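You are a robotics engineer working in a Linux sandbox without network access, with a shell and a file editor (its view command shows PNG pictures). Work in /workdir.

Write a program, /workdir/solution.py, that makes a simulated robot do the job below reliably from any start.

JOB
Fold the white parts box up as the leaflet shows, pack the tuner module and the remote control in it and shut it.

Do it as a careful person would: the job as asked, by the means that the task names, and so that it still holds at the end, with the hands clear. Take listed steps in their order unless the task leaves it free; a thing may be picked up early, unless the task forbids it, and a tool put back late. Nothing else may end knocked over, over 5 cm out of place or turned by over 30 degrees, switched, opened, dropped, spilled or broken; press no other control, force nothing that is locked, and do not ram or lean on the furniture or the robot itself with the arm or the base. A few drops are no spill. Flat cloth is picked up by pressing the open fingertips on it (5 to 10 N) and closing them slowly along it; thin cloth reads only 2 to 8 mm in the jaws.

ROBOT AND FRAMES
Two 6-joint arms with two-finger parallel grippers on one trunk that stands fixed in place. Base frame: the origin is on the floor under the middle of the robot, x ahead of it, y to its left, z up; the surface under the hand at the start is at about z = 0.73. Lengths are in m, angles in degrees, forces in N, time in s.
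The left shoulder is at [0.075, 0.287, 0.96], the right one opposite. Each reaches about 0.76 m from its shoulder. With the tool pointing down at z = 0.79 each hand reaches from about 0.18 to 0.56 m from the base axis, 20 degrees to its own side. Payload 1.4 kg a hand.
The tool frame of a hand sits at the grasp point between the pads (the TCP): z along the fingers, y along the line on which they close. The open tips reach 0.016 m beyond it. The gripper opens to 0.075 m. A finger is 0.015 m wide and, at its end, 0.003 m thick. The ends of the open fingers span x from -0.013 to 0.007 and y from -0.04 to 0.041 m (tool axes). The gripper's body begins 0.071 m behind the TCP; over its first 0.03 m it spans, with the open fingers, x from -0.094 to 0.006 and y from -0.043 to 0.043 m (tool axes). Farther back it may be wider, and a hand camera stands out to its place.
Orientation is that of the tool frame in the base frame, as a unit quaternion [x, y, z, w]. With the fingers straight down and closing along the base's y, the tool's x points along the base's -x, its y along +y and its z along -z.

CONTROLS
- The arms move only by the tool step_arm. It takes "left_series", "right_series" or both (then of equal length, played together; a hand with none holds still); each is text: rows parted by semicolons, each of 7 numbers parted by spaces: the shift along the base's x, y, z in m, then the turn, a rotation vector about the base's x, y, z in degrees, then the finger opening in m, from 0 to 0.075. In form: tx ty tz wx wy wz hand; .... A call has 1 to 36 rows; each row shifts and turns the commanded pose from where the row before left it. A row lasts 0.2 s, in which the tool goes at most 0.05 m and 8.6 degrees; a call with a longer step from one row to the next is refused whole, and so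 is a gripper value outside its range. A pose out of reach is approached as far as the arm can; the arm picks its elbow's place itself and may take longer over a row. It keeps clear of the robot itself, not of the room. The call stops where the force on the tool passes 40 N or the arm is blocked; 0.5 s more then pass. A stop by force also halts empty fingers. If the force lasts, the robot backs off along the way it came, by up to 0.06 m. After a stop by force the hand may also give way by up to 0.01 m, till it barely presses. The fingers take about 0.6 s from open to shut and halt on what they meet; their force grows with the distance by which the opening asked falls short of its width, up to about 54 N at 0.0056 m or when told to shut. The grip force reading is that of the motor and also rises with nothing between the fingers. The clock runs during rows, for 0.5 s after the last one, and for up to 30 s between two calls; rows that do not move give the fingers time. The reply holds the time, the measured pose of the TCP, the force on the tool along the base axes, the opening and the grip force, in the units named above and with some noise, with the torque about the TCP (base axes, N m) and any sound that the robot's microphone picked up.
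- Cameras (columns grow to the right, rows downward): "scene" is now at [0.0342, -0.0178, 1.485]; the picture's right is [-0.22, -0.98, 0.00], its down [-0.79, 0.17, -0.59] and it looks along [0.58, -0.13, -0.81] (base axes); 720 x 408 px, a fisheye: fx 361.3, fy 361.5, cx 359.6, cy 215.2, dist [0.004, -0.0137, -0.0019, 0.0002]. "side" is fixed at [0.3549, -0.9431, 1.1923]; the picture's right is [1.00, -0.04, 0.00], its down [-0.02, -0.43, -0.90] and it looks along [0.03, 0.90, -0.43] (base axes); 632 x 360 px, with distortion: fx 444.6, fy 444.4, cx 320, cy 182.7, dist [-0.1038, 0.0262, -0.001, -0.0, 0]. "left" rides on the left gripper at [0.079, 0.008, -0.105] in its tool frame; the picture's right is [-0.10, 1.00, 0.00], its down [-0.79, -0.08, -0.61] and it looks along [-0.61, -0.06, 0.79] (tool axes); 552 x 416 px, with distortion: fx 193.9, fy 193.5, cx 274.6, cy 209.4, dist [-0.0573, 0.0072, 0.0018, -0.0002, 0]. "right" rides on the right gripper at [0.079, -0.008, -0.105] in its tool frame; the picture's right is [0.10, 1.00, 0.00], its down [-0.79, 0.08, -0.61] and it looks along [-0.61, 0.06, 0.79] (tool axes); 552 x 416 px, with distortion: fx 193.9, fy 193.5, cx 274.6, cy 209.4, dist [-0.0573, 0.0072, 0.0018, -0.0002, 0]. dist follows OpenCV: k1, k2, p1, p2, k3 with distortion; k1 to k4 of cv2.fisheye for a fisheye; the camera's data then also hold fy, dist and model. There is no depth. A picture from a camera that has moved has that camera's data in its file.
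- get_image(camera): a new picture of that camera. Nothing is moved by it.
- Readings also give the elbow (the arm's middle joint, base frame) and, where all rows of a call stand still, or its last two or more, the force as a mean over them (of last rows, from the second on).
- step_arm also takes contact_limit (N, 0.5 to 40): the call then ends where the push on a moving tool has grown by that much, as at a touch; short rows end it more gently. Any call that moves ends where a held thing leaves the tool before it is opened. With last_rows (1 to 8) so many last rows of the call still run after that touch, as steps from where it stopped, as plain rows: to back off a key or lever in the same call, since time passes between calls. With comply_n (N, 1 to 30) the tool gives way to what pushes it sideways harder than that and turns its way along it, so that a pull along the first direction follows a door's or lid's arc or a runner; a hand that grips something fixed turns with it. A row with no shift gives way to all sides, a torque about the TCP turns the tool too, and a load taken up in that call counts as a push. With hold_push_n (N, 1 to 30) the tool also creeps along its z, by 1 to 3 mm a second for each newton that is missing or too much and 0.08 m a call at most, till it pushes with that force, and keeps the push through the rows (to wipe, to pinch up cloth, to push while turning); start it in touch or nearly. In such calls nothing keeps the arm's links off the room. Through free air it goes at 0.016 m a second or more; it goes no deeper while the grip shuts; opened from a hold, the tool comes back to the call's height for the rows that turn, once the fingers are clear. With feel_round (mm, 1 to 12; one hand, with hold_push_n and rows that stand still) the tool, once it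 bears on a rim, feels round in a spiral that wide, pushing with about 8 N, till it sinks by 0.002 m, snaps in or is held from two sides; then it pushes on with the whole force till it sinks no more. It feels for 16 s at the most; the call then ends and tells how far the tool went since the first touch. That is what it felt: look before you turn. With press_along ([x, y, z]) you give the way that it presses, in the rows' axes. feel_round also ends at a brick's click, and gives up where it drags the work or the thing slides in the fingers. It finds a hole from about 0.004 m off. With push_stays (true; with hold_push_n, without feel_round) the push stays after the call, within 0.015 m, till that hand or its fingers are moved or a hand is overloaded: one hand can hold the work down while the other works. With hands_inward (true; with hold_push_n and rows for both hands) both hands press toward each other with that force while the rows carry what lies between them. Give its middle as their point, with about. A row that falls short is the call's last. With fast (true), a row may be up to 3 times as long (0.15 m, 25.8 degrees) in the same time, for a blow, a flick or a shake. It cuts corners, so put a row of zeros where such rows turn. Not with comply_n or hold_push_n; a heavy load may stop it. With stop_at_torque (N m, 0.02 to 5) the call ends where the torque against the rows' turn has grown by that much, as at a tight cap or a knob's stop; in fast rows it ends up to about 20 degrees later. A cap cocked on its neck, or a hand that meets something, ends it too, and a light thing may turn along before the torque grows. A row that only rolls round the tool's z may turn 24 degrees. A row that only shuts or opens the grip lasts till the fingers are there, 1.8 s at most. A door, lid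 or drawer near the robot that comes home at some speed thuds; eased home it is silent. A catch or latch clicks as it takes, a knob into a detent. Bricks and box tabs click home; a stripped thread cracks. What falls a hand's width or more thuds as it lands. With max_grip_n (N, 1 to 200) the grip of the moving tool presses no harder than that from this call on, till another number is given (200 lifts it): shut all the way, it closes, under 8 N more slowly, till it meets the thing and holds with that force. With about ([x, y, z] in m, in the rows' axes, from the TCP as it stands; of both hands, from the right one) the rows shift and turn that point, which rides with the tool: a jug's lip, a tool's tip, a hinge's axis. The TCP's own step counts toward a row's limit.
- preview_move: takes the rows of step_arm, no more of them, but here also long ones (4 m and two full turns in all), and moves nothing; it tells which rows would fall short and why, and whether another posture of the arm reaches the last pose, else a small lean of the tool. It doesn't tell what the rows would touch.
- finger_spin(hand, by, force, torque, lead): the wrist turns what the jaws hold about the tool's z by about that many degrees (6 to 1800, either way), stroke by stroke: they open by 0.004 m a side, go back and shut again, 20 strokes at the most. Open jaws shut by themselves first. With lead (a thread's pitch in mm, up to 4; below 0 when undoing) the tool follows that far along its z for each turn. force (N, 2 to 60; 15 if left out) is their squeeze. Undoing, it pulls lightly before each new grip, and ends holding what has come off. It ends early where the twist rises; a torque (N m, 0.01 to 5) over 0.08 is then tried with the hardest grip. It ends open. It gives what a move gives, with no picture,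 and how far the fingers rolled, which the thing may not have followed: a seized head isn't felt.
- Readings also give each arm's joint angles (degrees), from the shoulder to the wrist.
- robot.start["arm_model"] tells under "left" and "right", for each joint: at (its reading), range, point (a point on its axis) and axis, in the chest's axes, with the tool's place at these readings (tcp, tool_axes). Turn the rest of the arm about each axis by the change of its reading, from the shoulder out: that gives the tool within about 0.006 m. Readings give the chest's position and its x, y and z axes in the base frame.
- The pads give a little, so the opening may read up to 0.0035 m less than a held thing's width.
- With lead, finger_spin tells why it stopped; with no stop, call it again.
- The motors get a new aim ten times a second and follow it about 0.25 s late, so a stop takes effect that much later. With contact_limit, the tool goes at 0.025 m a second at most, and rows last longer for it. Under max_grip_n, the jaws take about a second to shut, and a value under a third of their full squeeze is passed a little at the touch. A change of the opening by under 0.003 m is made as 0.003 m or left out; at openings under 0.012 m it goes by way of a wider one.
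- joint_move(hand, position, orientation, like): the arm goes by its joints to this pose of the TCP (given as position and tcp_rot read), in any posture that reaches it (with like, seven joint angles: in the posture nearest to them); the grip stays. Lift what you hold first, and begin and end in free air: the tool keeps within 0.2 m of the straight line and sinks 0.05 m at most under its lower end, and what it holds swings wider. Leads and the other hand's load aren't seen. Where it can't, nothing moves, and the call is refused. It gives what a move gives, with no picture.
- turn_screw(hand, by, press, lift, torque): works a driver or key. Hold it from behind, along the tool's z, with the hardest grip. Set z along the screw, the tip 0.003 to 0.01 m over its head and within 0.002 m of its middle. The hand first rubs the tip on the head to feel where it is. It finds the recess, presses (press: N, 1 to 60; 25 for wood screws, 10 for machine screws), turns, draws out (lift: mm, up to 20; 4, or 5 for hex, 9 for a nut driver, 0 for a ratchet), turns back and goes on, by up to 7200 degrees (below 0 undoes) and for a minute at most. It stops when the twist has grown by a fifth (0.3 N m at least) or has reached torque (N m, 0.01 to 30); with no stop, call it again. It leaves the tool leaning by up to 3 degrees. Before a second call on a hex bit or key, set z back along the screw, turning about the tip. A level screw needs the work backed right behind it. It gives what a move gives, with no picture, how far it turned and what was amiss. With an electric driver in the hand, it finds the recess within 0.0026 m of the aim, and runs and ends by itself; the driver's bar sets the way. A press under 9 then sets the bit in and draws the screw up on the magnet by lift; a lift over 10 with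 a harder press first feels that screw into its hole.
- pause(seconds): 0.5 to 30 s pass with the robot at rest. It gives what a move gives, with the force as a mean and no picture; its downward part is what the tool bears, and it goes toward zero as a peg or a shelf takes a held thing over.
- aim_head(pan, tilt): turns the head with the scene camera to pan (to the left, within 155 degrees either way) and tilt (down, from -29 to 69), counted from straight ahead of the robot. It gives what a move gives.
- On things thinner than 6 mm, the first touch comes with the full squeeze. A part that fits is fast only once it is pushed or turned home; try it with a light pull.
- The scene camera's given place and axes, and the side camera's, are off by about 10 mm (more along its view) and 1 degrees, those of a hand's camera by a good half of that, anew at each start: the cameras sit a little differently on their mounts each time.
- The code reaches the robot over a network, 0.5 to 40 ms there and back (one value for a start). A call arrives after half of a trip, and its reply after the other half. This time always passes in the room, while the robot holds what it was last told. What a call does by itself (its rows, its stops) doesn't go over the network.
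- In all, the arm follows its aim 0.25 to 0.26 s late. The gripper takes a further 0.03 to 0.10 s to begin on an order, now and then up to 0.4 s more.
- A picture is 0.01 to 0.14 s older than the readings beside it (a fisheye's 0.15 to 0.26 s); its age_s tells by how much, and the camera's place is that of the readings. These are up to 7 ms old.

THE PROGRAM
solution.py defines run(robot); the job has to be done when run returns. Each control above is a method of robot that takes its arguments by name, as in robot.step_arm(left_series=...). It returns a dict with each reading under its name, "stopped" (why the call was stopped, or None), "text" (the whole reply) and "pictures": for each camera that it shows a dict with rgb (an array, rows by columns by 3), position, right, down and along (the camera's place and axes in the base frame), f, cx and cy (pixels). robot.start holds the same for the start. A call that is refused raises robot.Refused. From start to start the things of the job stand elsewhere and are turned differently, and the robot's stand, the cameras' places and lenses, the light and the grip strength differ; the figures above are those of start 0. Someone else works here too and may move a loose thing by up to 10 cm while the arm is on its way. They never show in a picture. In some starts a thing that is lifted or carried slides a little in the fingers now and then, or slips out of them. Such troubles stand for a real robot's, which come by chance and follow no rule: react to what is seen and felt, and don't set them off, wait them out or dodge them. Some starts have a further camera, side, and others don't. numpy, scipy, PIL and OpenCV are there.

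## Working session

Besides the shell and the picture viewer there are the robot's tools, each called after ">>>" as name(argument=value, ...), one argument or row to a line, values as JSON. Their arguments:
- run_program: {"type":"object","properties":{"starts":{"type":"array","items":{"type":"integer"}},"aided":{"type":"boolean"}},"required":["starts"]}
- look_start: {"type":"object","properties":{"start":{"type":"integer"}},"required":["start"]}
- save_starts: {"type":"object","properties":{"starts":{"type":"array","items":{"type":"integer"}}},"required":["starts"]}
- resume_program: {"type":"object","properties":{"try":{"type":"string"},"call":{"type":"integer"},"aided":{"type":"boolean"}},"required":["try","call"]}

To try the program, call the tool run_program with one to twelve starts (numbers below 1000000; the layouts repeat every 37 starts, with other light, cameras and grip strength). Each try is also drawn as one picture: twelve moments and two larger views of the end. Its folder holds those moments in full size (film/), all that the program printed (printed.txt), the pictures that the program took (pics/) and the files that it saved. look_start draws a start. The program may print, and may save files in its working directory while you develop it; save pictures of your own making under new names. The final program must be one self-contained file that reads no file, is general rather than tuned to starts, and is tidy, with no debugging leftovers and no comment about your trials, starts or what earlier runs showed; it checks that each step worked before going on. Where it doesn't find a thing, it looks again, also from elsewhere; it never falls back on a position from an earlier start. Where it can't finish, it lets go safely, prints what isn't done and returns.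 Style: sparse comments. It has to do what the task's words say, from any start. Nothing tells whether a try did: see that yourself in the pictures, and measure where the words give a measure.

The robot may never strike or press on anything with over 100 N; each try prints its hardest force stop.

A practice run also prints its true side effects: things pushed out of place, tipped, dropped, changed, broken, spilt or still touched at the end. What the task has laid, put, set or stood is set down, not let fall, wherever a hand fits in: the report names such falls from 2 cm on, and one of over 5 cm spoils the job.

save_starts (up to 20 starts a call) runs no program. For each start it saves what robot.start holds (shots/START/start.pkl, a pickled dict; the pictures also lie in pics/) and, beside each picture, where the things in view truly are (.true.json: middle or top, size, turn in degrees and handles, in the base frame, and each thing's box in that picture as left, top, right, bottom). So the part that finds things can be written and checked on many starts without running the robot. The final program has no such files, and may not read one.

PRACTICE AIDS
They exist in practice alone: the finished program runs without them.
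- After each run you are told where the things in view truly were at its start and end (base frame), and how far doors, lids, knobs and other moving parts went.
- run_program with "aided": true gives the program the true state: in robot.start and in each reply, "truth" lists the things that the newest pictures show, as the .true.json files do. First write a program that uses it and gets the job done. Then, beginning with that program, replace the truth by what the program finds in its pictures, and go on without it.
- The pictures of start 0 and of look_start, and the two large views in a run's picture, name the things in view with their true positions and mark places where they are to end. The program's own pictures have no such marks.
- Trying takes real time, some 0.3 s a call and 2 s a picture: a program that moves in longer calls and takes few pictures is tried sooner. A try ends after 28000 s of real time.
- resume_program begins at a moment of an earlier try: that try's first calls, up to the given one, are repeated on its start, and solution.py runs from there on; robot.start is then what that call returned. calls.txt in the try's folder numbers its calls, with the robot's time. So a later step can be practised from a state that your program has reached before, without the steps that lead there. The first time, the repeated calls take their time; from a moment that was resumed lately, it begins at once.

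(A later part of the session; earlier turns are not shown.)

>>> run_program(
  starts=[183,220,77,89,185],
  aided=true,
)

```text
start 183: the program ran to its end; ended at 70 s after 38 calls; force stops 0; side effects: none; picture: runs/087_start183/film.png
truly, at the start (base frame, m): white parts box middle [0.495, -0.036, 0.731], turned 12.0 degrees; tuner module middle [0.559, 0.385, 0.738], turned 132.0 degrees; white parts box inside top [0.495, -0.034, 0.733], turned 12.0 degrees; remote control middle [0.509, -0.469, 0.738], turned -153.0 degrees; white parts box left front ear middle [0.393, -0.158, 0.731], turned to -0.0 degrees (shut 90.0, open 0.0); white parts box left lid wing middle [0.341, 0.135, 0.731], turned to 0.0 degrees (shut 90.0, open 0.0); white parts box inner wall middle [0.53, -0.197, 0.731], turned to -0.0 degrees (shut 90.0, open 0.0); white parts box wall top middle [0.523, -0.166, 0.731], turned to -0.0 degrees (shut 90.0, open 0.0); white parts box left back ear middle [0.352, 0.033, 0.731], turned to 0.0 degrees (shut 90.0, open 0.0); white parts box front wall middle [0.516, -0.135, 0.731], turned to -0.0 degrees (shut 90.0, open 0.0); white parts box left side middle [0.372, -0.063, 0.731], turned to 0.0 degrees (shut 90.0, open 0.0); white parts box lid middle [0.453, 0.156, 0.731], turned to -0.0 degrees (shut 90.0, open 0.0); white parts box back wall middle [0.474, 0.062, 0.731], turned to -0.0 degrees (shut 90.0, open 0.0); white parts box lid flap middle [0.434, 0.245, 0.731], turned to -0.0 degrees (shut 90.0, open 0.0); white parts box right front ear middle [0.638, -0.105, 0.731], turned to -0.0 degrees (shut 90.0, open 0.0); white parts box right lid wing middle [0.564, 0.183, 0.731], turned to 0.0 degrees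 (shut 90.0, open 0.0)
truly, at the end (base frame, m): white parts box middle [0.494, -0.037, 0.732], turned 12.0 degrees; tuner module middle [0.559, 0.385, 0.738], turned 132.0 degrees; white parts box inside top [0.494, -0.035, 0.733], turned 12.0 degrees; remote control middle [0.509, -0.469, 0.738], turned -153.0 degrees; white parts box inner wall middle [0.529, -0.198, 0.737], turned to 5.4 degrees (shut 90.0, open 0.0); white parts box wall top middle [0.522, -0.167, 0.732], turned to 5.0 degrees (shut 90.0, open 0.0); white parts box front wall middle [0.515, -0.135, 0.732], turned to -0.2 degrees (shut 90.0, open 0.0); white parts box left front ear middle [0.392, -0.158, 0.732], turned to 0.2 degrees (shut 90.0, open 0.0); white parts box right front ear middle [0.637, -0.106, 0.732], turned to 0.2 degrees (shut 90.0, open 0.0); white parts box left side middle [0.371, -0.063, 0.732], turned to 0.1 degrees (shut 90.0, open 0.0); white parts box right side middle [0.617, -0.011, 0.732], turned to 0.0 degrees (shut 90.0, open 0.0); white parts box lid flap middle [0.434, 0.244, 0.731], turned to -0.0 degrees (shut 90.0, open 0.0); white parts box back wall middle [0.473, 0.062, 0.732], turned to 0.1 degrees (shut 90.0, open 0.0); white parts box left lid wing middle [0.341, 0.135, 0.732], turned to 0.0 degrees (shut 90.0, open 0.0); white parts box left back ear middle [0.351, 0.033, 0.732], turned to 0.1 degrees (shut 90.0, open 0.0); white parts box right back ear middle [0.597, 0.085, 0.732], turned to 0.1 degrees (shut 90.0, open 0.0)
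truly, parts that move: white parts box left front ear turns from 90 (shut) to 0 (open) degrees: -0 at the start, -0 to 0.2 on the way, 0.2 at the end; white parts box left lid wing turns from 90 (shut) to 0 (open) degrees: 0 at the start, 0 to 0 on the way, 0 at the end; white parts box inner wall turns from 90 (shut) to 0 (open) degrees: -0 at the start, -0 to 18.5 on the way, 5.4 at the end; white parts box wall top turns from 90 (shut) to 0 (open) degrees: -0 at the start, -0 to 20.3 on the way, 5 at the end; white parts box left back ear turns from 90 (shut) to 0 (open) degrees: 0 at the start, 0 to 0.1 on the way, 0.1 at the end; white parts box front wall turns from 90 (shut) to 0 (open) degrees: -0 at the start, -0.2 to -0 on the way, -0.2 at the end; white parts box left side turns from 90 (shut) to 0 (open) degrees: 0 at the start, 0 to 0.1 on the way, 0.1 at the end; white parts box lid turns from 90 (shut) to 0 (open) degrees: -0 at the start, -0 to -0 on the way, -0 at the end

start 220: the program ran to its end; ended at 146 s after 80 calls; force stops 0; side effects: none; picture: runs/087_start220/film.png
truly, at the start (base frame, m): white parts box middle [0.495, -0.036, 0.731], turned 12.0 degrees; tuner module middle [0.559, 0.385, 0.738], turned 132.0 degrees; white parts box inside top [0.495, -0.034, 0.733], turned 12.0 degrees; remote control middle [0.509, -0.469, 0.738], turned -153.0 degrees; white parts box left lid wing middle [0.341, 0.135, 0.731], turned to 0.0 degrees (shut 90.0, open 0.0); white parts box lid middle [0.453, 0.156, 0.731], turned to -0.0 degrees (shut 90.0, open 0.0); white parts box lid flap middle [0.434, 0.245, 0.731], turned to -0.0 degrees (shut 90.0, open 0.0); white parts box left back ear middle [0.352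, 0.033, 0.731], turned to 0.0 degrees (shut 90.0, open 0.0); white parts box back wall middle [0.474, 0.062, 0.731], turned to -0.0 degrees (shut 90.0, open 0.0); white parts box right lid wing middle [0.564, 0.183, 0.731], turned to 0.0 degrees (shut 90.0, open 0.0); green magnet ring middle [0.388, -0.586, 0.745], turned -78.0 degrees; white parts box left side middle [0.372, -0.063, 0.731], turned to 0.0 degrees (shut 90.0, open 0.0); white parts box right back ear middle [0.597, 0.086, 0.731], turned to 0.0 degrees (shut 90.0, open 0.0); blue magnet ring middle [0.388, -0.652, 0.745], turned -78.0 degrees; spacer ring middle [0.488, -0.585, 0.745], turned -90.0 degrees; white parts box right side middle [0.618, -0.009, 0.731], turned to -0.0 degrees (shut 90.0, open 0.0)
truly, at the end (base frame, m): white parts box middle [0.494, -0.042, 0.732], turned 12.0 degrees; tuner module middle [0.559, 0.385, 0.738], turned 132.0 degrees; white parts box inside top [0.493, -0.04, 0.733], turned 12.0 degrees; remote control middle [0.509, -0.469, 0.738], turned -153.0 degrees; white parts box inner wall middle [0.528, -0.203, 0.737], turned to -0.7 degrees (shut 90.0, open 0.0); white parts box wall top middle [0.521, -0.172, 0.732], turned to 9.5 degrees (shut 90.0, open 0.0); white parts box front wall middle [0.515, -0.14, 0.732], turned to -0.0 degrees (shut 90.0, open 0.0); white parts box left front ear middle [0.391, -0.163, 0.732], turned to 0.2 degrees (shut 90.0, open 0.0); white parts box right front ear middle [0.637, -0.111, 0.732], turned to 0.3 degrees (shut 90.0, open 0.0); white parts box left side middle [0.371, -0.068, 0.732], turned to 0.1 degrees (shut 90.0, open 0.0); white parts box right side middle [0.616, -0.015, 0.732], turned to 0.1 degrees (shut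 90.0, open 0.0); white parts box lid flap middle [0.433, 0.239, 0.732], turned to 0.0 degrees (shut 90.0, open 0.0); white parts box back wall middle [0.472, 0.057, 0.731], turned to 0.0 degrees (shut 90.0, open 0.0); white parts box left back ear middle [0.35, 0.028, 0.732], turned to 0.1 degrees (shut 90.0, open 0.0); white parts box left lid wing middle [0.34, 0.13, 0.732], turned to 0.0 degrees (shut 90.0, open 0.0); white parts box right back ear middle [0.596, 0.08, 0.732], turned to 0.0 degrees (shut 90.0, open 0.0)
truly, parts that move: white parts box left lid wing turns from 90 (shut) to 0 (open) degrees: 0 at the start, 0 to 0 on the way, 0 at the end; white parts box lid turns from 90 (shut) to 0 (open) degrees: -0 at the start, -0 to -0 on the way, -0 at the end; white parts box lid flap turns from 90 (shut) to 0 (open) degrees: -0 at the start, -0 to -0 on the way, 0 at the end; white parts box left back ear turns from 90 (shut) to 0 (open) degrees: 0 at the start, 0 to 0.1 on the way, 0.1 at the end; white parts box back wall turns from 90 (shut) to 0 (open) degrees: -0 at the start, -0 to 0.1 on the way, 0 at the end; white parts box right lid wing turns from 90 (shut) to 0 (open) degrees: 0 at the start, 0 to 0 on the way, 0 at the end; white parts box left side turns from 90 (shut) to 0 (open) degrees: 0 at the start, 0 to 0.1 on the way, 0.1 at the end; white parts box right back ear turns from 90 (shut) to 0 (open) degrees: 0 at the start, 0 to 0.1 on the way, 0 at the end

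start 77: the program ran to its end; ended at 99 s after 52 calls; force stops 0; side effects: none; picture: runs/087_start77/film.png
truly, at the start (base frame, m): white parts box middle [0.401, 0.124, 0.731], turned 177.0 degrees; tuner module middle [0.42, 0.398, 0.738], turned 146.0 degrees; white parts box inside top [0.401, 0.122, 0.733], turned 177.0 degrees; remote control middle [0.313, -0.347, 0.738], turned 104.0 degrees; spacer ring middle [0.388, -0.485, 0.745], turned -90.0 degrees; green magnet ring middle [0.288, -0.486, 0.745], turned -78.0 degrees; red magnet ring middle [0.383, -0.55, 0.745], turned -105.0 degrees; blue magnet ring middle [0.288, -0.552, 0.745], turned -78.0 degrees; ring board middle [0.338, -0.585, 0.737], turned -90.0 degrees; green magnet ring middle [0.383, -0.618, 0.745], turned -105.0 degrees; magnet carrier middle [0.528, -0.5, 0.751], turned -90.0 degrees; spacer ring middle [0.293, -0.619, 0.745], turned -90.0 degrees; yoke clamp middle [0.528, -0.58, 0.734], turned -90.0 degrees; blue magnet ring middle [0.383, -0.684, 0.745], turned -105.0 degrees; red magnet ring middle [0.288, -0.686, 0.745], turned -78.0 degrees; deflection yoke middle [0.523, -0.67, 0.753], turned -55.0 degrees
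truly, at the end (base frame, m): white parts box middle [0.402, 0.127, 0.732], turned 177.0 degrees; tuner module middle [0.42, 0.398, 0.738], turned 146.0 degrees; white parts box inside top [0.402, 0.126, 0.733], turned 177.0 degrees; remote control middle [0.313, -0.347, 0.738], turned 104.0 degrees; white parts box inner wall middle [0.411, 0.292, 0.732], turned to 0.0 degrees (shut 90.0, open 0.0); white parts box wall top middle [0.409, 0.26, 0.732], turned to 1.1 degrees (shut 90.0, open 0.0); white parts box front wall middle [0.408, 0.228, 0.732], turned to -0.0 degrees (shut 90.0, open 0.0); white parts box right front ear middle [0.282, 0.231, 0.732], turned to 0.0 degrees (shut 90.0, open 0.0); white parts box left front ear middle [0.533, 0.218, 0.732], turned to 0.0 degrees (shut 90.0, open 0.0); white parts box right side middle [0.277, 0.134, 0.732], turned to 0.0 degrees (shut 90.0, open 0.0); white parts box left side middle [0.528, 0.121, 0.732], turned to 0.0 degrees (shut 90.0, open 0.0); green magnet ring middle [0.288, -0.486, 0.745], turned -78.0 degrees; spacer ring middle [0.388, -0.485, 0.745], turned -90.0 degrees; white parts box back wall middle [0.397, 0.027, 0.732], turned to -0.0 degrees (shut 90.0, open 0.0); white parts box lid flap middle [0.387, -0.159, 0.731], turned to 0.0 degrees (shut 90.0, open 0.0); blue magnet ring middle [0.288, -0.552, 0.745], turned -78.0 degrees
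truly, parts that move: white parts box right front ear turns from 90 (shut) to 0 (open) degrees: -0 at the start, -0 to -0 on the way, 0 at the end; white parts box inner wall turns from 90 (shut) to 0 (open) degrees: -0 at the start, -0 to -0 on the way, 0 at the end; white parts box wall top turns from 90 (shut) to 0 (open) degrees: -0 at the start, -0 to 1.1 on the way, 1.1 at the end; white parts box front wall turns from 90 (shut) to 0 (open) degrees: -0 at the start, -0.1 to -0 on the way, -0 at the end; white parts box lid flap turns from 90 (shut) to 0 (open) degrees: -0 at the start, -0 to -0 on the way, 0 at the end; white parts box right side turns from 90 (shut) to 0 (open) degrees: -0 at the start, -0 to -0 on the way, 0 at the end; white parts box right lid wing turns from 90 (shut) to 0 (open) degrees: 0 at the start, 0 to 0 on the way, 0 at the end; white parts box left front ear turns from 90 (shut) to 0 (open) degrees: -0 at the start, -0 to -0 on the way, 0 at the end

start 89: the program ran to its end; ended at 127 s after 66 calls; force stops 0; side effects: none; picture: runs/087_start89/film.png
truly, at the start (base frame, m): white parts box middle [0.521, 0.059, 0.731], turned 168.0 degrees; tuner module middle [0.584, 0.329, 0.738], turned 64.0 degrees; white parts box inside top [0.521, 0.058, 0.733], turned 168.0 degrees; remote control middle [0.553, -0.365, 0.738], turned 137.0 degrees; white parts box right lid wing middle [0.369, -0.113, 0.731], turned to 0.0 degrees (shut 90.0, open 0.0); white parts box right back ear middle [0.378, -0.011, 0.731], turned to 0.0 degrees (shut 90.0, open 0.0); white parts box lid middle [0.481, -0.133, 0.731], turned to -0.0 degrees (shut 90.0, open 0.0); white parts box lid flap middle [0.462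, -0.222, 0.731], turned to -0.0 degrees (shut 90.0, open 0.0); white parts box back wall middle [0.501, -0.039, 0.731], turned to -0.0 degrees (shut 90.0, open 0.0); white parts box right side middle [0.398, 0.085, 0.731], turned to -0.0 degrees (shut 90.0, open 0.0); white parts box right front ear middle [0.419, 0.181, 0.731], turned to -0.0 degrees (shut 90.0, open 0.0); white parts box left lid wing middle [0.592, -0.159, 0.731], turned to 0.0 degrees (shut 90.0, open 0.0); white parts box left back ear middle [0.624, -0.062, 0.731], turned to 0.0 degrees (shut 90.0, open 0.0); white parts box front wall middle [0.542, 0.158, 0.731], turned to -0.0 degrees (shut 90.0, open 0.0); white parts box wall top middle [0.549, 0.19, 0.731], turned to -0.0 degrees (shut 90.0, open 0.0); white parts box inner wall middle [0.555, 0.221, 0.731], turned to -0.0 degrees (shut 90.0, open 0.0)
truly, at the end (base frame, m): white parts box middle [0.523, 0.065, 0.732], turned 168.0 degrees; tuner module middle [0.584, 0.329, 0.738], turned 64.0 degrees; white parts box inside top [0.523, 0.064, 0.733], turned 168.0 degrees; remote control middle [0.553, -0.365, 0.738], turned 137.0 degrees; white parts box inner wall middle [0.557, 0.227, 0.733], turned to 0.8 degrees (shut 90.0, open 0.0); white parts box wall top middle [0.55, 0.196, 0.732], turned to 1.3 degrees (shut 90.0, open 0.0); white parts box front wall middle [0.544, 0.164, 0.732], turned to -0.0 degrees (shut 90.0, open 0.0); white parts box left front ear middle [0.666, 0.135, 0.732], turned to 0.1 degrees (shut 90.0, open 0.0); white parts box right front ear middle [0.42, 0.186, 0.732], turned to 0.0 degrees (shut 90.0, open 0.0); white parts box left side middle [0.646, 0.04, 0.732], turned to 0.0 degrees (shut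 90.0, open 0.0); white parts box right side middle [0.4, 0.091, 0.732], turned to 0.0 degrees (shut 90.0, open 0.0); white parts box back wall middle [0.503, -0.033, 0.731], turned to 0.0 degrees (shut 90.0, open 0.0); green magnet ring middle [0.388, -0.536, 0.745], turned -78.0 degrees; leaflet middle [0.796, 0.045, 0.863], turned -100.0 degrees; white parts box lid flap middle [0.465, -0.216, 0.731], turned to 0.0 degrees (shut 90.0, open 0.0); white parts box left back ear middle [0.626, -0.056, 0.732], turned to 0.0 degrees (shut 90.0, open 0.0)
truly, parts that move: white parts box right lid wing turns from 90 (shut) to 0 (open) degrees: 0 at the start, 0 to 0 on the way, 0 at the end; white parts box right back ear turns from 90 (shut) to 0 (open) degrees: 0 at the start, 0 to 0 on the way, 0 at the end; white parts box lid turns from 90 (shut) to 0 (open) degrees: -0 at the start, -0 to -0 on the way, -0 at the end; white parts box lid flap turns from 90 (shut) to 0 (open) degrees: -0 at the start, -0 to -0 on the way, 0 at the end; white parts box back wall turns from 90 (shut) to 0 (open) degrees: -0 at the start, -0 to -0 on the way, 0 at the end; white parts box right side turns from 90 (shut) to 0 (open) degrees: -0 at the start, -0 to -0 on the way, 0 at the end; white parts box right front ear turns from 90 (shut) to 0 (open) degrees: -0 at the start, -0 to -0 on the way, 0 at the end; white parts box left lid wing turns from 90 (shut) to 0 (open) degrees: 0 at the start, 0 to 0 on the way, 0 at the end

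start 185: the program ran to its end; ended at 113 s after 65 calls; force stops 0; side effects: none; picture: runs/087_start185/film.png
truly, at the start (base frame, m): white parts box middle [0.469, -0.008, 0.731], turned 152.0 degrees; tuner module middle [0.459, 0.279, 0.738], turned -118.0 degrees; white parts box inside top [0.468, -0.009, 0.733], turned 152.0 degrees; remote control middle [0.363, -0.421, 0.738], turned -89.0 degrees; white parts box right front ear middle [0.403, 0.137, 0.731], turned to -0.0 degrees (shut 90.0, open 0.0); white parts box right side middle [0.357, 0.05, 0.731], turned to -0.0 degrees (shut 90.0, open 0.0); white parts box front wall middle [0.515, 0.082, 0.731], turned to -0.0 degrees (shut 90.0, open 0.0); white parts box wall top middle [0.53, 0.11, 0.731], turned to -0.0 degrees (shut 90.0, open 0.0); white parts box inner wall middle [0.545, 0.139, 0.731], turned to -0.0 degrees (shut 90.0, open 0.0); white parts box right lid wing middle [0.275, -0.132, 0.731], turned to 0.0 degrees (shut 90.0, open 0.0); white parts box right back ear middle [0.312, -0.036, 0.731], turned to 0.0 degrees (shut 90.0, open 0.0); white parts box lid middle [0.378, -0.182, 0.731], turned to 0.0 degrees (shut 90.0, open 0.0); white parts box lid flap middle [0.336, -0.262, 0.731], turned to -0.0 degrees (shut 90.0, open 0.0); white parts box back wall middle [0.422, -0.097, 0.731], turned to -0.0 degrees (shut 90.0, open 0.0); white parts box left lid wing middle [0.477, -0.237, 0.731], turned to 0.0 degrees (shut 90.0, open 0.0); white parts box left front ear middle [0.625, 0.021, 0.731], turned to -0.0 degrees (shut 90.0, open 0.0)
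truly, at the end (base frame, m): white parts box middle [0.471, -0.003, 0.732], turned 153.0 degrees; tuner module middle [0.459, 0.279, 0.738], turned -118.0 degrees; white parts box inside top [0.47, -0.005, 0.733], turned 153.0 degrees; remote control middle [0.363, -0.421, 0.738], turned -89.0 degrees; white parts box inner wall middle [0.547, 0.143, 0.738], turned to 4.0 degrees (shut 90.0, open 0.0); white parts box wall top middle [0.532, 0.115, 0.732], turned to 7.8 degrees (shut 90.0, open 0.0); white parts box front wall middle [0.517, 0.086, 0.732], turned to -0.0 degrees (shut 90.0, open 0.0); white parts box left front ear middle [0.627, 0.026, 0.732], turned to 0.0 degrees (shut 90.0, open 0.0); white parts box right front ear middle [0.405, 0.141, 0.732], turned to 0.1 degrees (shut 90.0, open 0.0); white parts box left side middle [0.583, -0.061, 0.732], turned to 0.0 degrees (shut 90.0, open 0.0); white parts box right side middle [0.359, 0.055, 0.732], turned to 0.1 degrees (shut 90.0, open 0.0); white parts box lid flap middle [0.339, -0.258, 0.731], turned to -0.0 degrees (shut 90.0, open 0.0); white parts box lid middle [0.38, -0.177, 0.731], turned to 0.0 degrees (shut 90.0, open 0.0); white parts box back wall middle [0.425, -0.093, 0.732], turned to 0.0 degrees (shut 90.0, open 0.0); white parts box left lid wing middle [0.48, -0.233, 0.731], turned to 0.0 degrees (shut 90.0, open 0.0); white parts box right lid wing middle [0.278, -0.128, 0.732], turned to 0.0 degrees (shut 90.0, open 0.0)
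truly, parts that move: white parts box right front ear turns from 90 (shut) to 0 (open) degrees: -0 at the start, -0 to 0.1 on the way, 0.1 at the end; white parts box right side turns from 90 (shut) to 0 (open) degrees: -0 at the start, -0 to 0.1 on the way, 0.1 at the end; white parts box front wall turns from 90 (shut) to 0 (open) degrees: -0 at the start, -0.2 to -0 on the way, -0 at the end; white parts box wall top turns from 90 (shut) to 0 (open) degrees: -0 at the start, -0 to 22.3 on the way, 7.8 at the end; white parts box inner wall turns from 90 (shut) to 0 (open) degrees: -0 at the start, -0 to 16.6 on the way, 4 at the end; white parts box right lid wing turns from 90 (shut) to 0 (open) degrees: 0 at the start, 0 to 0 on the way, 0 at the end; white parts box right back ear turns from 90 (shut) to 0 (open) degrees: 0 at the start, 0 to 0 on the way, 0 at the end; white parts box lid turns from 90 (shut) to 0 (open) degrees: 0 at the start, 0 to 0 on the way, 0 at the end
```

```bash
cd /workdir; for f in runs/087*/log.txt; do echo $f; grep -E "GRIP|==|peak|bite|pinch|believed|STOP|>>" $f | cut -c1-170 | sed 's/inset.*wait/ wait/; s/| [rl] tip.* g [0-9.]* |/|/' | tr '\n' ' ' | sed 's/ \+/ /g; s/ bite/ b/g; s/| top/\n top/g'; echo; done
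```

```text
runs/087_start183/log.txt
GRIP 9 7 == bend the top of the front wall (right, -15, -1, 0) 1.12 at 478 -43 12 | b 0.4 -0.0 g 68.8 6.4 b 0.4 -0.0 g 68.8 6.6 b 0.4 -0.0 g 68.8 5.4 peak 14.3 13.9 g 62.300000000000004 6.5 22 pinch from -0 wait 12.0 | inner 2 top 4 b 4.1 2.4 g 67.3 11.4 b 4.1 2.4 g 66.9 9.4 b 4.1 2.4 g 66.9 10.0 peak 20.3 18.2 g 58.1 7.4 36 pinch from 6 wait 9.5 | inner 5 believed 10.4 5.0 5.4 
runs/087_start185/log.txt
GRIP 7 7 == bend the top of the front wall (left, 0, 1, 12) 1.17 at 464 -10 152 | b 0.4 0.0 g 70.7 5.7 b 0.4 0.0 g 70.6 4.7 b 0.4 0.0 g 70.6 4.7 peak 1.3 0.3 g 58.2 0.1 22 pinch from 0 wait 12.0 | | box moved 1 3 0 tilt 0 b 1.3 0.3 g 72.9 5.5 b 1.3 0.3 g 72.8 4.8 b 1.3 0.3 g 69.4 4.9 peak 13.5 13.4 g 62.199999999999996 6.4 36 pinch from 1 wait 12.0 
 top 6 inner 2 b 5.5 2.0 g 72.4 4.5 b 5.5 2.0 g 72.4 4.3 b 5.5 2.0 g 72.4 4.1 peak 22.3 16.6 g 61.5 5.8 50 pinch from 8 wait 6.4 | b 5.8 3.2 g 65.8 10.9 b 5.8 3.2 g 65.8 11.2 b 5.8 3.2 g 65.8 11.0 peak 19.8 15.0 g 61.5 5.8 63 pinch from 8 wait 5.0 
 top 8 inner 4 believed 12.4 7.8 4.0 
runs/087_start220/log.txt
GRIP 7 7 == bend the top of the front wall (right, -15, -1, 0) 0.96 at 484 -45 11 | b 0.2 0.0 g 72.7 4.0 b 0.4 0.0 g 69.5 4.1 b 0.4 0.0 g 69.5 4.8 peak 0.8 -0.5 g 57.4 0.0 22 pinch from -0 wait 12.0 | b 1.0 -0.5 g 72.7 4.3 b 1.0 -0.5 g 72.5 3.9 b 1.0 -0.5 g 66.4 6.6 peak 14.1 13.5 g 63.0 7.1 36 pinch from -0 wait 12.0 | inner -2 top 6 | box moved 0 -4 0 tilt 0 b 5.7 -1.5 g 72.2 4.8 b 5.7 -1.5 g 72.2 4.2 b 5.7 -1.5 g 66.8 5.0 peak 19.7 11.5 g 63.2 5.0 50 pinch from 4 wait 12.0 
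 top 8 b 8.4 -1.3 g 72.5 4.0 b 8.4 -1.3 g 69.5 5.2 b 8.4 -1.2 g 66.1 4.3 peak 22.5 10.6 g 59.2 4.3 64 pinch from 7 wait 6.5 | b 8.2 -1.6 g 72.7 4.8 b 8.2 -1.5 g 69.5 4.2 b 8.2 -1.5 g 67.0 8.9 peak 22.7 9.4 g 62.6 4.8 78 pinch from 7 wait 7.5 | believed 9.9 9.5 -0.7 
runs/087_start77/log.txt
GRIP 9 7 == bend the top of the front wall (left, 0, 1, 0) 1.20 at 407 118 176 | b 0.4 0.0 g 73.3 6.9 b 0.4 0.0 g 73.3 6.7 b 0.4 0.0 g 73.3 6.5 peak 0.8 0.0 g 59.4 0.0 22 pinch from 0 wait 12.0 | b 1.0 0.0 g 73.3 6.9 b 1.0 0.0 g 73.3 6.5 b 1.0 0.0 g 72.9 6.6 peak 1.0 0.0 g 58.1 0.1 36 pinch from 1 wait 12.0 | b 1.0 0.0 g 72.9 6.7 b 1.0 0.0 g 72.9 5.5 b 1.0 0.0 g 72.6 6.4 peak 1.0 0.0 g 58.7 0.1 50 pinch from 1 wait 12.0 | | box moved 1 3 0 tilt 0 STOPPED the top bends no further believed 1.3 1.1 0.0 
runs/087_start89/log.txt
GRIP 7 7 == bend the top of the front wall (left, 0, 1, 12) 1.10 at 519 53 168 | b 0.3 0.0 g 72.9 5.6 b 0.3 0.0 g 72.9 5.3 b 0.3 -0.0 g 72.9 5.0 peak 1.4 0.9 g 57.4 0.0 22 pinch from 0 wait 12.0 | b 1.4 0.9 g 72.9 5.6 b 1.4 0.9 g 72.9 5.4 b 1.4 0.9 g 72.9 4.6 peak 1.4 0.9 g 57.4 0.0 36 pinch from 2 wait 12.0 | | box moved 1 3 0 tilt 0 b 1.3 0.9 g 72.9 5.2 b 1.3 0.9 g 72.6 4.8 b 1.3 0.9 g 72.6 4.5 peak 1.3 0.9 g 57.4 0.0 50 pinch from 2 wait 12.0 | b 1.3 0.8 g 72.3 4.6 b 1.3 0.8 g 72.3 4.9 b 1.3 0.8 g 72.3 4.3 peak 1.3 0.8 g 57.8 0.0 64 pinch from 2 wait 12.0 | | box moved 1 3 0 tilt 0 STOPPED the top bends no further believed 2.5 1.3 0.8 
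```

```bash
cd /workdir; sed -n 62,140p src/f_fold.py; cat exp/e.py
```

```text
    return float(np.clip((aim - left) / ((top - left) * CREEP), 0, 2 if top < aim + 10 else 12))


def pinch(rig, hand, name, key, aim, most, grip):
    """Pins the parent panel with one finger and bends the panel up with the other."""
    box, edge = rig.box, EDGES[name]
    angle, width = angle_of(box, name), edge.width
    inset = inset_for(edge, angle)

    def way(*state, **more):
        return pinching(box, edge, key, inset, *state, **more)

    def opening(lean, angle):
        if angle < 90 + lean:
            return inset * cos(lean) + width * cos(angle - lean) + 1.5
        return (inset * sin(angle) + CARD) / sin(angle - lean)

    def carried(lean):
        """The panel's angle while its edge sticks to the outer pad."""
        return lean + np.degrees(np.arcsin(min((width * sin(angle) + inset * sin(lean)) / width, 1))) - 0.001

    first, torque = (-2.5, -500) if angle < 8 else (0, 0)
    slides = carried(most) > most + 50
    if slides:
        top = min(aim / KEPT[1], 90 + most + np.degrees(np.arcsin(inset * cos(most) / width)), 165)
        end = opening(most, top)
    else:
        top, end = carried(most), opening(most, carried(most)) - 4
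    wait = dwell(angle, top, aim) if most < LEAN else 0
    bite = 7 if angle < 8 else 5
    rows = [way(first, height=z) for z in (5, 3, 2)]
    rows += [way(first, OPEN, 22 * t, torque * t) for t in np.linspace(0.2, 1, 5)]
    rig.play({hand: rows}, max_grip_n=grip)
    rows = [way(first, opening(0, carried(0)), 22, torque, squeeze=bite)] * (4 if grip > 8 else 6)
    for lean in np.linspace(first, most, int((most - first) / 7) + 2)[1:]:
        span = max(opening(lean, carried(lean)), end)
        squeeze = min(bite + 2, span - end + 5 * (not slides)) + 3 * (name == 'top')
        rows.append(way(lean, span, 20, 250, squeeze=squeeze))
    if slides:
        rows += [way(most, g, 20, 250, squeeze=min(bite, g - end)) for g in np.linspace(span, end, 8)[1:]]
    rows += [rows[-1]] * (1 + int(wait * 5))
    back = [(most, end + 10, 16), (most, end + 22, 13), (most - 7, end + 35, 11), (most - 14, end + 48, 9), (most - 21, OPEN, 7)]
    rows += [way(lean, min(g, OPEN), push) for lean, g, push in back]
    rows += through(rows[-1], way(12, OPEN, 3), way(5, height=6))
    if name == 'top' and getattr(D, 'slow', 0):  #D
        for k in range(3): rig.attempt({hand: rows[:1] * 2}); print('   bite', D.angles['top'], D.angles['inner'], 'g %.1f' % rig.arms[hand].width, rig.reply[hand + '_grip_force'])  #D
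        rows = rows[4 if grip > 8 else 6:]  #D
        n = len(rows) - int(wait * 5) - 10; rig.attempt({hand: rows[:n]}); rows = rows[n:]; print('   peak', D.angles['top'], D.angles['inner'], 'g', rig.arms[hand].width, rig.reply[hand + '_grip_force'])  #D
    if rig.attempt({hand: rows})[0]:
        here = rig.arms[hand].way.at(rows[0].tip * (1, rig.arms[hand].width / rows[0].opening, 1))
        rig.play({hand: [here.but(opening=g, tip=here.tip * (1, g / here.opening, 1))
                         for g in np.linspace(here.opening + 10, OPEN, 4)]})
    rig.go(hand, way(height=14), way(height=70), way(height=75).moved(box.way(*edge.out) * -40 * (top > 110)), max_grip_n=200)
    note(rig, hand, 'pinch from %.0f inset %.0f top %.0f end %.0f wait %.1f' % (angle, inset, top, end, wait))  #D
    expect_fold(rig, name, min(max(min(top - 17, top * KEPT[0]), angle) + wait * (top - angle) * CREEP, aim), 12)


def fold(rig, name, worker):
    """Bends a panel, pinch by pinch, till it stays at its least angle."""
    edge, hand, key, (least, aim) = EDGES[name], worker.hand, worker.key, BENDS[name.split()[-1]]

    def hover(height):
        return pinching(rig.box, edge, key, inset_for(edge, angle_of(rig.box, name)), height=height)
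    rig.park(other(hand))
    rig.approach(hand, hover(75))
    angles = [-9, -9, -9]
    while True:
        angles.append(angle_of(rig.box, name))
        if angles[-1] >= least:
            return
        if angles[-1] < angles[-4] + 2:
            raise Trouble(f'the {name} bends no further')
        rig.go(hand, hover(70), hover(14))
        rig.look(hand, name if name != 'top' else None)
        rig.go(hand, hover(8))
        if name == 'top':
            # A hard squeeze would break the inner crease first, which would then take the whole roll.
            grip = 10 if max(angles) < 4 and len(angles) > 4 else 6
            grip = D.grip  #D
def run(robot):
    rig = begin(robot); D.slow = 1
    D.grip = 7 if abs(robot.start["left_position"][0] * 1e4) % 2 < 1 else 9; print('GRIP', D.grip)
    things = [Thing('tuner module', 70, False, -17), Thing('remote control', 120, True, 33)]
    survey(rig, things); rig.first, rig.things = 'left', things
    steps = stages('left', things)[1][-2:]
    try:
        options = arrange(rig, steps, False); steps[0].moves(rig, 'top', *options)
    except Trouble as e: print('STOPPED', e)
    print('believed %.1f' % angle_of(rig.box, 'top'), D.angles['top'], D.angles['inner'])
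```

```bash
cd /workdir && cat src/f_fold.py && cat exp/e.py
```

```text
# ---------------------------------------------------------------- folding with one hand

class Edge:
    """A panel with a free edge: its crease's middle, the way out from there, its width, places to take it."""

    def __init__(self, middle, out, width, places):
        self.middle, self.out, self.width, self.places = vec(*middle, 0), out, width, places
        self.along = np.cross(Z, out)


EDGES = {'top': Edge((0, -129.6), -Y, 63.4, (0, -15, 15)), 'flap': Edge((0, 262.6), Y, 49.6, (0, -40, 40)),
         'right side': Edge((96.5, 0), X, 58.2, (0, -45, 45)), 'left side': Edge((-96.5, 0), -X, 58.2, (0, -45, 45)),
         'right wing': Edge((92, 213), X, 50.1, (0, -10, 10)), 'left wing': Edge((-92, 213), -X, 50.1, (0, -10, 10))}
BENDS = {'side': (55, 90), 'wing': (55, 90), 'top': (9, 17), 'flap': (42, 55)}
LEAN = 45.0
KEPT = 0.49, 0.6
CREEP = 0.025


def pinching(box, edge, key, inset, lean=-2.5, opening=OPEN, push=0.0, torque=0.0, height=CARD, squeeze=0.0):
    """One fingertip on the parent panel, so far inside the crease, with the hand leaning inward."""
    place, side, pitch = key
    along = box.way(*edge.along)
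    camera = azimuth(along * side)
    R = rot(-along * lean) @ attitude(camera, camera, pitch)
    tip = TIP + (6 * np.sign(pitch), -np.sign(R[:, 1] @ box.way(*edge.out)) * opening / 2, 0)
    spot = box.point(*(edge.middle + edge.along * place - edge.out * inset + Z * height))
    return Way(spot, R, tip, opening - squeeze, -Z * push, -along * torque)


def plan_fold(rig, box, name):
    edge, card, options = EDGES[name], box.standing(family(name)), []
    states = [(12, -2.5, OPEN, 22, -500), (12, 25, 60, 19, 250), (15, LEAN, 60, 19, 250), (25, LEAN, 20, 19, 250)]
    for hand, *key in itertools.product(HANDS, edge.places, (1, -1), (-25, -12, 0, 12, 25)):
        ways = [pinching(box, edge, key, *state) for state in states[:2 if name == 'top' else 4]]
        options.append(Option(rig, hand, key, ways, card, abs(key[2]) / 33 + abs(key[0]) / 66, ways[1:]))
    return best(options)


def angle_of(box, name):
    return box.angles[name] + box.angles['inner'] * (name == 'top') + box.angles['back'] * (name == 'lid')


def expect_fold(rig, name, angle, sigma):
    if name == 'top':
        rig.belief.expect('top', angle / 2, 3)
        rig.belief.expect('inner', angle / 2, sigma)
    else:
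        rig.belief.expect(name, angle, sigma)
    rig.belief.doubt(SLOTS['box'], (4, 4, 1.5))


def inset_for(edge, angle):
    return min(69 - edge.width * cos(angle) - CARD * sin(angle), 0.85 * edge.width)


def dwell(angle, top, aim):
    """How long to hold a crease at the top angle for it to creep to its aim, rather too briefly."""
    left = angle + 4 if angle > 0.42 * top else max(min(top * KEPT[1], top - 25), angle)
    return float(np.clip((aim - left) / ((top - left) * CREEP), 0, 2 if top < aim + 10 else 12))


def pinch(rig, hand, name, key, aim, most, grip):
    """Pins the parent panel with one finger and bends the panel up with the other."""
    box, edge = rig.box, EDGES[name]
    angle, width = angle_of(box, name), edge.width
    inset = inset_for(edge, angle)

    def way(*state, **more):
        return pinching(box, edge, key, inset, *state, **more)

    def opening(lean, angle):
        if angle < 90 + lean:
            return inset * cos(lean) + width * cos(angle - lean) + 1.5
        return (inset * sin(angle) + CARD) / sin(angle - lean)

    def carried(lean):
        """The panel's angle while its edge sticks to the outer pad."""
        return lean + np.degrees(np.arcsin(min((width * sin(angle) + inset * sin(lean)) / width, 1))) - 0.001

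    first, torque = (-2.5, -500) if angle < 8 else (0, 0)
    slides = carried(most) > most + 50
    if slides:
        top = min(aim / KEPT[1], 90 + most + np.degrees(np.arcsin(inset * cos(most) / width)), 165)
        end = opening(most, top)
    else:
        top, end = carried(most), opening(most, carried(most)) - 4
    wait = dwell(angle, top, aim) if most < LEAN else 0
    bite = 7 if angle < 8 else 5
    rows = [way(first, height=z) for z in (5, 3, 2)]
    rows += [way(first, OPEN, 22 * t, torque * t) for t in np.linspace(0.2, 1, 5)]
    rig.play({hand: rows}, max_grip_n=grip)
    rows = [way(first, opening(0, carried(0)), 22, torque, squeeze=bite)] * (4 if grip > 8 else 6)
    for lean in np.linspace(first, most, int((most - first) / 7) + 2)[1:]:
        span = max(opening(lean, carried(lean)), end)
        squeeze = min(bite + 2, span - end + 5 * (not slides)) + 3 * (name == 'top')
        rows.append(way(lean, span, 20, 250, squeeze=squeeze))
    if slides:
        rows += [way(most, g, 20, 250, squeeze=min(bite, g - end)) for g in np.linspace(span, end, 8)[1:]]
    rows += [rows[-1]] * (1 + int(wait * 5))
    back = [(most, end + 10, 16), (most, end + 22, 13), (most - 7, end + 35, 11), (most - 14, end + 48, 9), (most - 21, OPEN, 7)]
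    rows += [way(lean, min(g, OPEN), push) for lean, g, push in back]
    rows += through(rows[-1], way(12, OPEN, 3), way(5, height=6))
    if name == 'top' and getattr(D, 'slow', 0):  #D
        for k in range(3): rig.attempt({hand: rows[:1] * 2}); print('   bite', D.angles['top'], D.angles['inner'], 'g %.1f' % rig.arms[hand].width, rig.reply[hand + '_grip_force'])  #D
        rows = rows[4 if grip > 8 else 6:]  #D
        n = len(rows) - int(wait * 5) - 10; rig.attempt({hand: rows[:n]}); rows = rows[n:]; print('   peak', D.angles['top'], D.angles['inner'], 'g', rig.arms[hand].width, rig.reply[hand + '_grip_force'])  #D
    if rig.attempt({hand: rows})[0]:
        here = rig.arms[hand].way.at(rows[0].tip * (1, rig.arms[hand].width / rows[0].opening, 1))
        rig.play({hand: [here.but(opening=g, tip=here.tip * (1, g / here.opening, 1))
                         for g in np.linspace(here.opening + 10, OPEN, 4)]})
    rig.go(hand, way(height=14), way(height=70), way(height=75).moved(box.way(*edge.out) * -40 * (top > 110)), max_grip_n=200)
    note(rig, hand, 'pinch from %.0f inset %.0f top %.0f end %.0f wait %.1f' % (angle, inset, top, end, wait))  #D
    expect_fold(rig, name, min(max(min(top - 17, top * KEPT[0]), angle) + wait * (top - angle) * CREEP, aim), 12)


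def fold(rig, name, worker):
    """Bends a panel, pinch by pinch, till it stays at its least angle."""
    edge, hand, key, (least, aim) = EDGES[name], worker.hand, worker.key, BENDS[name.split()[-1]]

    def hover(height):
        return pinching(rig.box, edge, key, inset_for(edge, angle_of(rig.box, name)), height=height)
    rig.park(other(hand))
    rig.approach(hand, hover(75))
    angles = [-9, -9, -9]
    while True:
        angles.append(angle_of(rig.box, name))
        if angles[-1] >= least:
            return
        if angles[-1] < angles[-4] + 2:
            raise Trouble(f'the {name} bends no further')
        rig.go(hand, hover(70), hover(14))
        rig.look(hand, name if name != 'top' else None)
        rig.go(hand, hover(8))
        if name == 'top':
            # A hard squeeze would break the inner crease first, which would then take the whole roll.
            grip = 10 if max(angles) < 4 and len(angles) > 4 else 6
            grip = D.grip  #D
            pinch(rig, hand, name, key, aim, 28, grip)
        else:
            pinch(rig, hand, name, key, aim, LEAN, 16 if angles[-1] < 25 else 13)
        rig.look(hand)


# ---------------------------------------------------------------- folding with two hands

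STIFF = 0.014
HOLDS = {'side': [(-55, y) for y in (0, -50, 50)] + [(x, y) for y in (-100, 100, -160, 160) for x in (-50, 0)],
         'wing': [(x, y) for y in (240, 195, 150, 100) for x in (-60, 0)]}
CREASING = {'side': (149, 13), 'wing': (166, 0)}


def pressing(box, name, key, angle, off=0.0, load=0.0, weight=0.0):
    """Shut fingers against a panel at this angle: on its edge while it is low, then on its outer face."""
    edge, (place, camera, lean, pitch) = EDGES[name], key
    out, along = box.way(*edge.out), box.way(*edge.along)
    R = rot(along * lean) @ rot(out * pitch) @ attitude(azimuth(-out) + camera)
    up, inward = out * cos(angle) + Z * sin(angle), Z * cos(angle) - out * sin(angle)
    rim = box.point(*(edge.middle + edge.along * place + Z * CARD / 2)) + up * edge.width - inward * (CARD / 2 + off)
    shank = max(angle, 90 - lean)
    spot = rim - (out * cos(shank) + Z * sin(shank)) * 11
    tip = TIP + np.clip(3 * (R.T @ (inward if angle > 90 else -out)), -1, 1) * (6, 3, 0)
    spring = STIFF * np.ptp(PANELS[name][3] @ edge.along[:2]) * (12 + 0.47 * angle) / (edge.width - 11)
    return Way(spot, R, tip, 0.0, inward * load * spring - (Z + out * 0.15) * weight)


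def plan_press(rig, box, name):
    edge, card, workers, kind = EDGES[name], box.standing(family(name)), [], name.split()[-1]
    top, weight = CREASING[kind]
    for hand, *key in itertools.product(HANDS, edge.places, range(-135, 181, 45), (-10, 5), (0, -25, 25)):
        ways = [pressing(box, name, key, *state) for state in ((55, 12), (110, 0, 1), (top, 0, 1, weight))]
        cost = (key[2] < 0) * (0.4 + (key[1] == 0)) + abs(key[3]) / 60 + abs(key[0]) / 300 + 0.4 * (abs(key[1]) > 90)
        workers.append(Option(rig, hand, key, ways, card, cost))
    swept = np.concatenate([box.folded({name: angle}).standing() for angle in (90, 130, top)])
    return with_holder(rig, box, workers, [(x * (edge.out[0] or 1), y, CARD) for x, y in HOLDS[kind]], swept)


def press_over(rig, name, worker, holder):
    """Pushes a panel over and holds it down till its crease has set, while the other hand holds the box."""
    hand, key, (top, weight) = worker.hand, worker.key, CREASING[name.split()[-1]]
    arm = rig.arms[hand]

    def way(*state):
        return pressing(rig.box, name, key, *state)
    rig.park(hand)
    hold(rig, holder)
    rig.approach(hand, way(min(rig.box.angles[name], 68), 14).moved(Z * 45))
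    angle = min(rig.box.angles[name], 68)
    rows = through(arm.way, way(angle, 14).moved(Z * 12), way(angle, 12), way(angle))
    rows += [way(a, 0, min((a - angle) / 30, 1)) for a in np.linspace(angle, top - 9, 11)[1:]]
    rig.play({hand: rows + line(rows[-1], way(top, 0, 1, weight), 5)})
    # The crease goes soft under the load. Pressed too deep, a side wall bends its ears backward.
    level, wait = arm.here().p[2], 7.0
    while weight and wait > 0.5 and arm.here().p[2] > level - 2.1:
        rig.call('pause', seconds=0.5)
        wait -= 0.5
    if weight:
        note(rig, hand, 'easing', wait)  #D
        rig.play({hand: [arm.here().but(force=arm.way.force / 2)]})
    rig.call('pause', seconds=wait)
    note(rig, hand, 'pressed')  #D
    rows = line(arm.way, way(top - 12, 0, 0.8), 5)
    rows += [way(a, 0, 0.8 * max(a - 100, 0) / (top - 112)) for a in np.linspace(top - 12, 75, 9)[1:]]
    rig.play({hand: rows + through(rows[-1], way(75, 5).moved(Z * 45))})
    note(rig, hand, 'up')  #D
    rig.belief.expect(name, 0.595 * top, 8)
    for child in family(name)[1:]:
        rig.belief.expect(child, -12, 14)
    rig.look(hand)
    rig.park(hand)
    release(rig, holder.hand)
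    rig.belief.expect(name, rig.box.angles[name], 5)
    rig.look(holder.hand)
def run(robot):
    rig = begin(robot); D.slow = 1
    D.grip = 7 if abs(robot.start["left_position"][0] * 1e4) % 2 < 1 else 9; print('GRIP', D.grip)
    things = [Thing('tuner module', 70, False, -17), Thing('remote control', 120, True, 33)]
    survey(rig, things); rig.first, rig.things = 'left', things
    steps = stages('left', things)[1][-2:]
    try:
        options = arrange(rig, steps, False); steps[0].moves(rig, 'top', *options)
    except Trouble as e: print('STOPPED', e)
    print('believed %.1f' % angle_of(rig.box, 'top'), D.angles['top'], D.angles['inner'])
```

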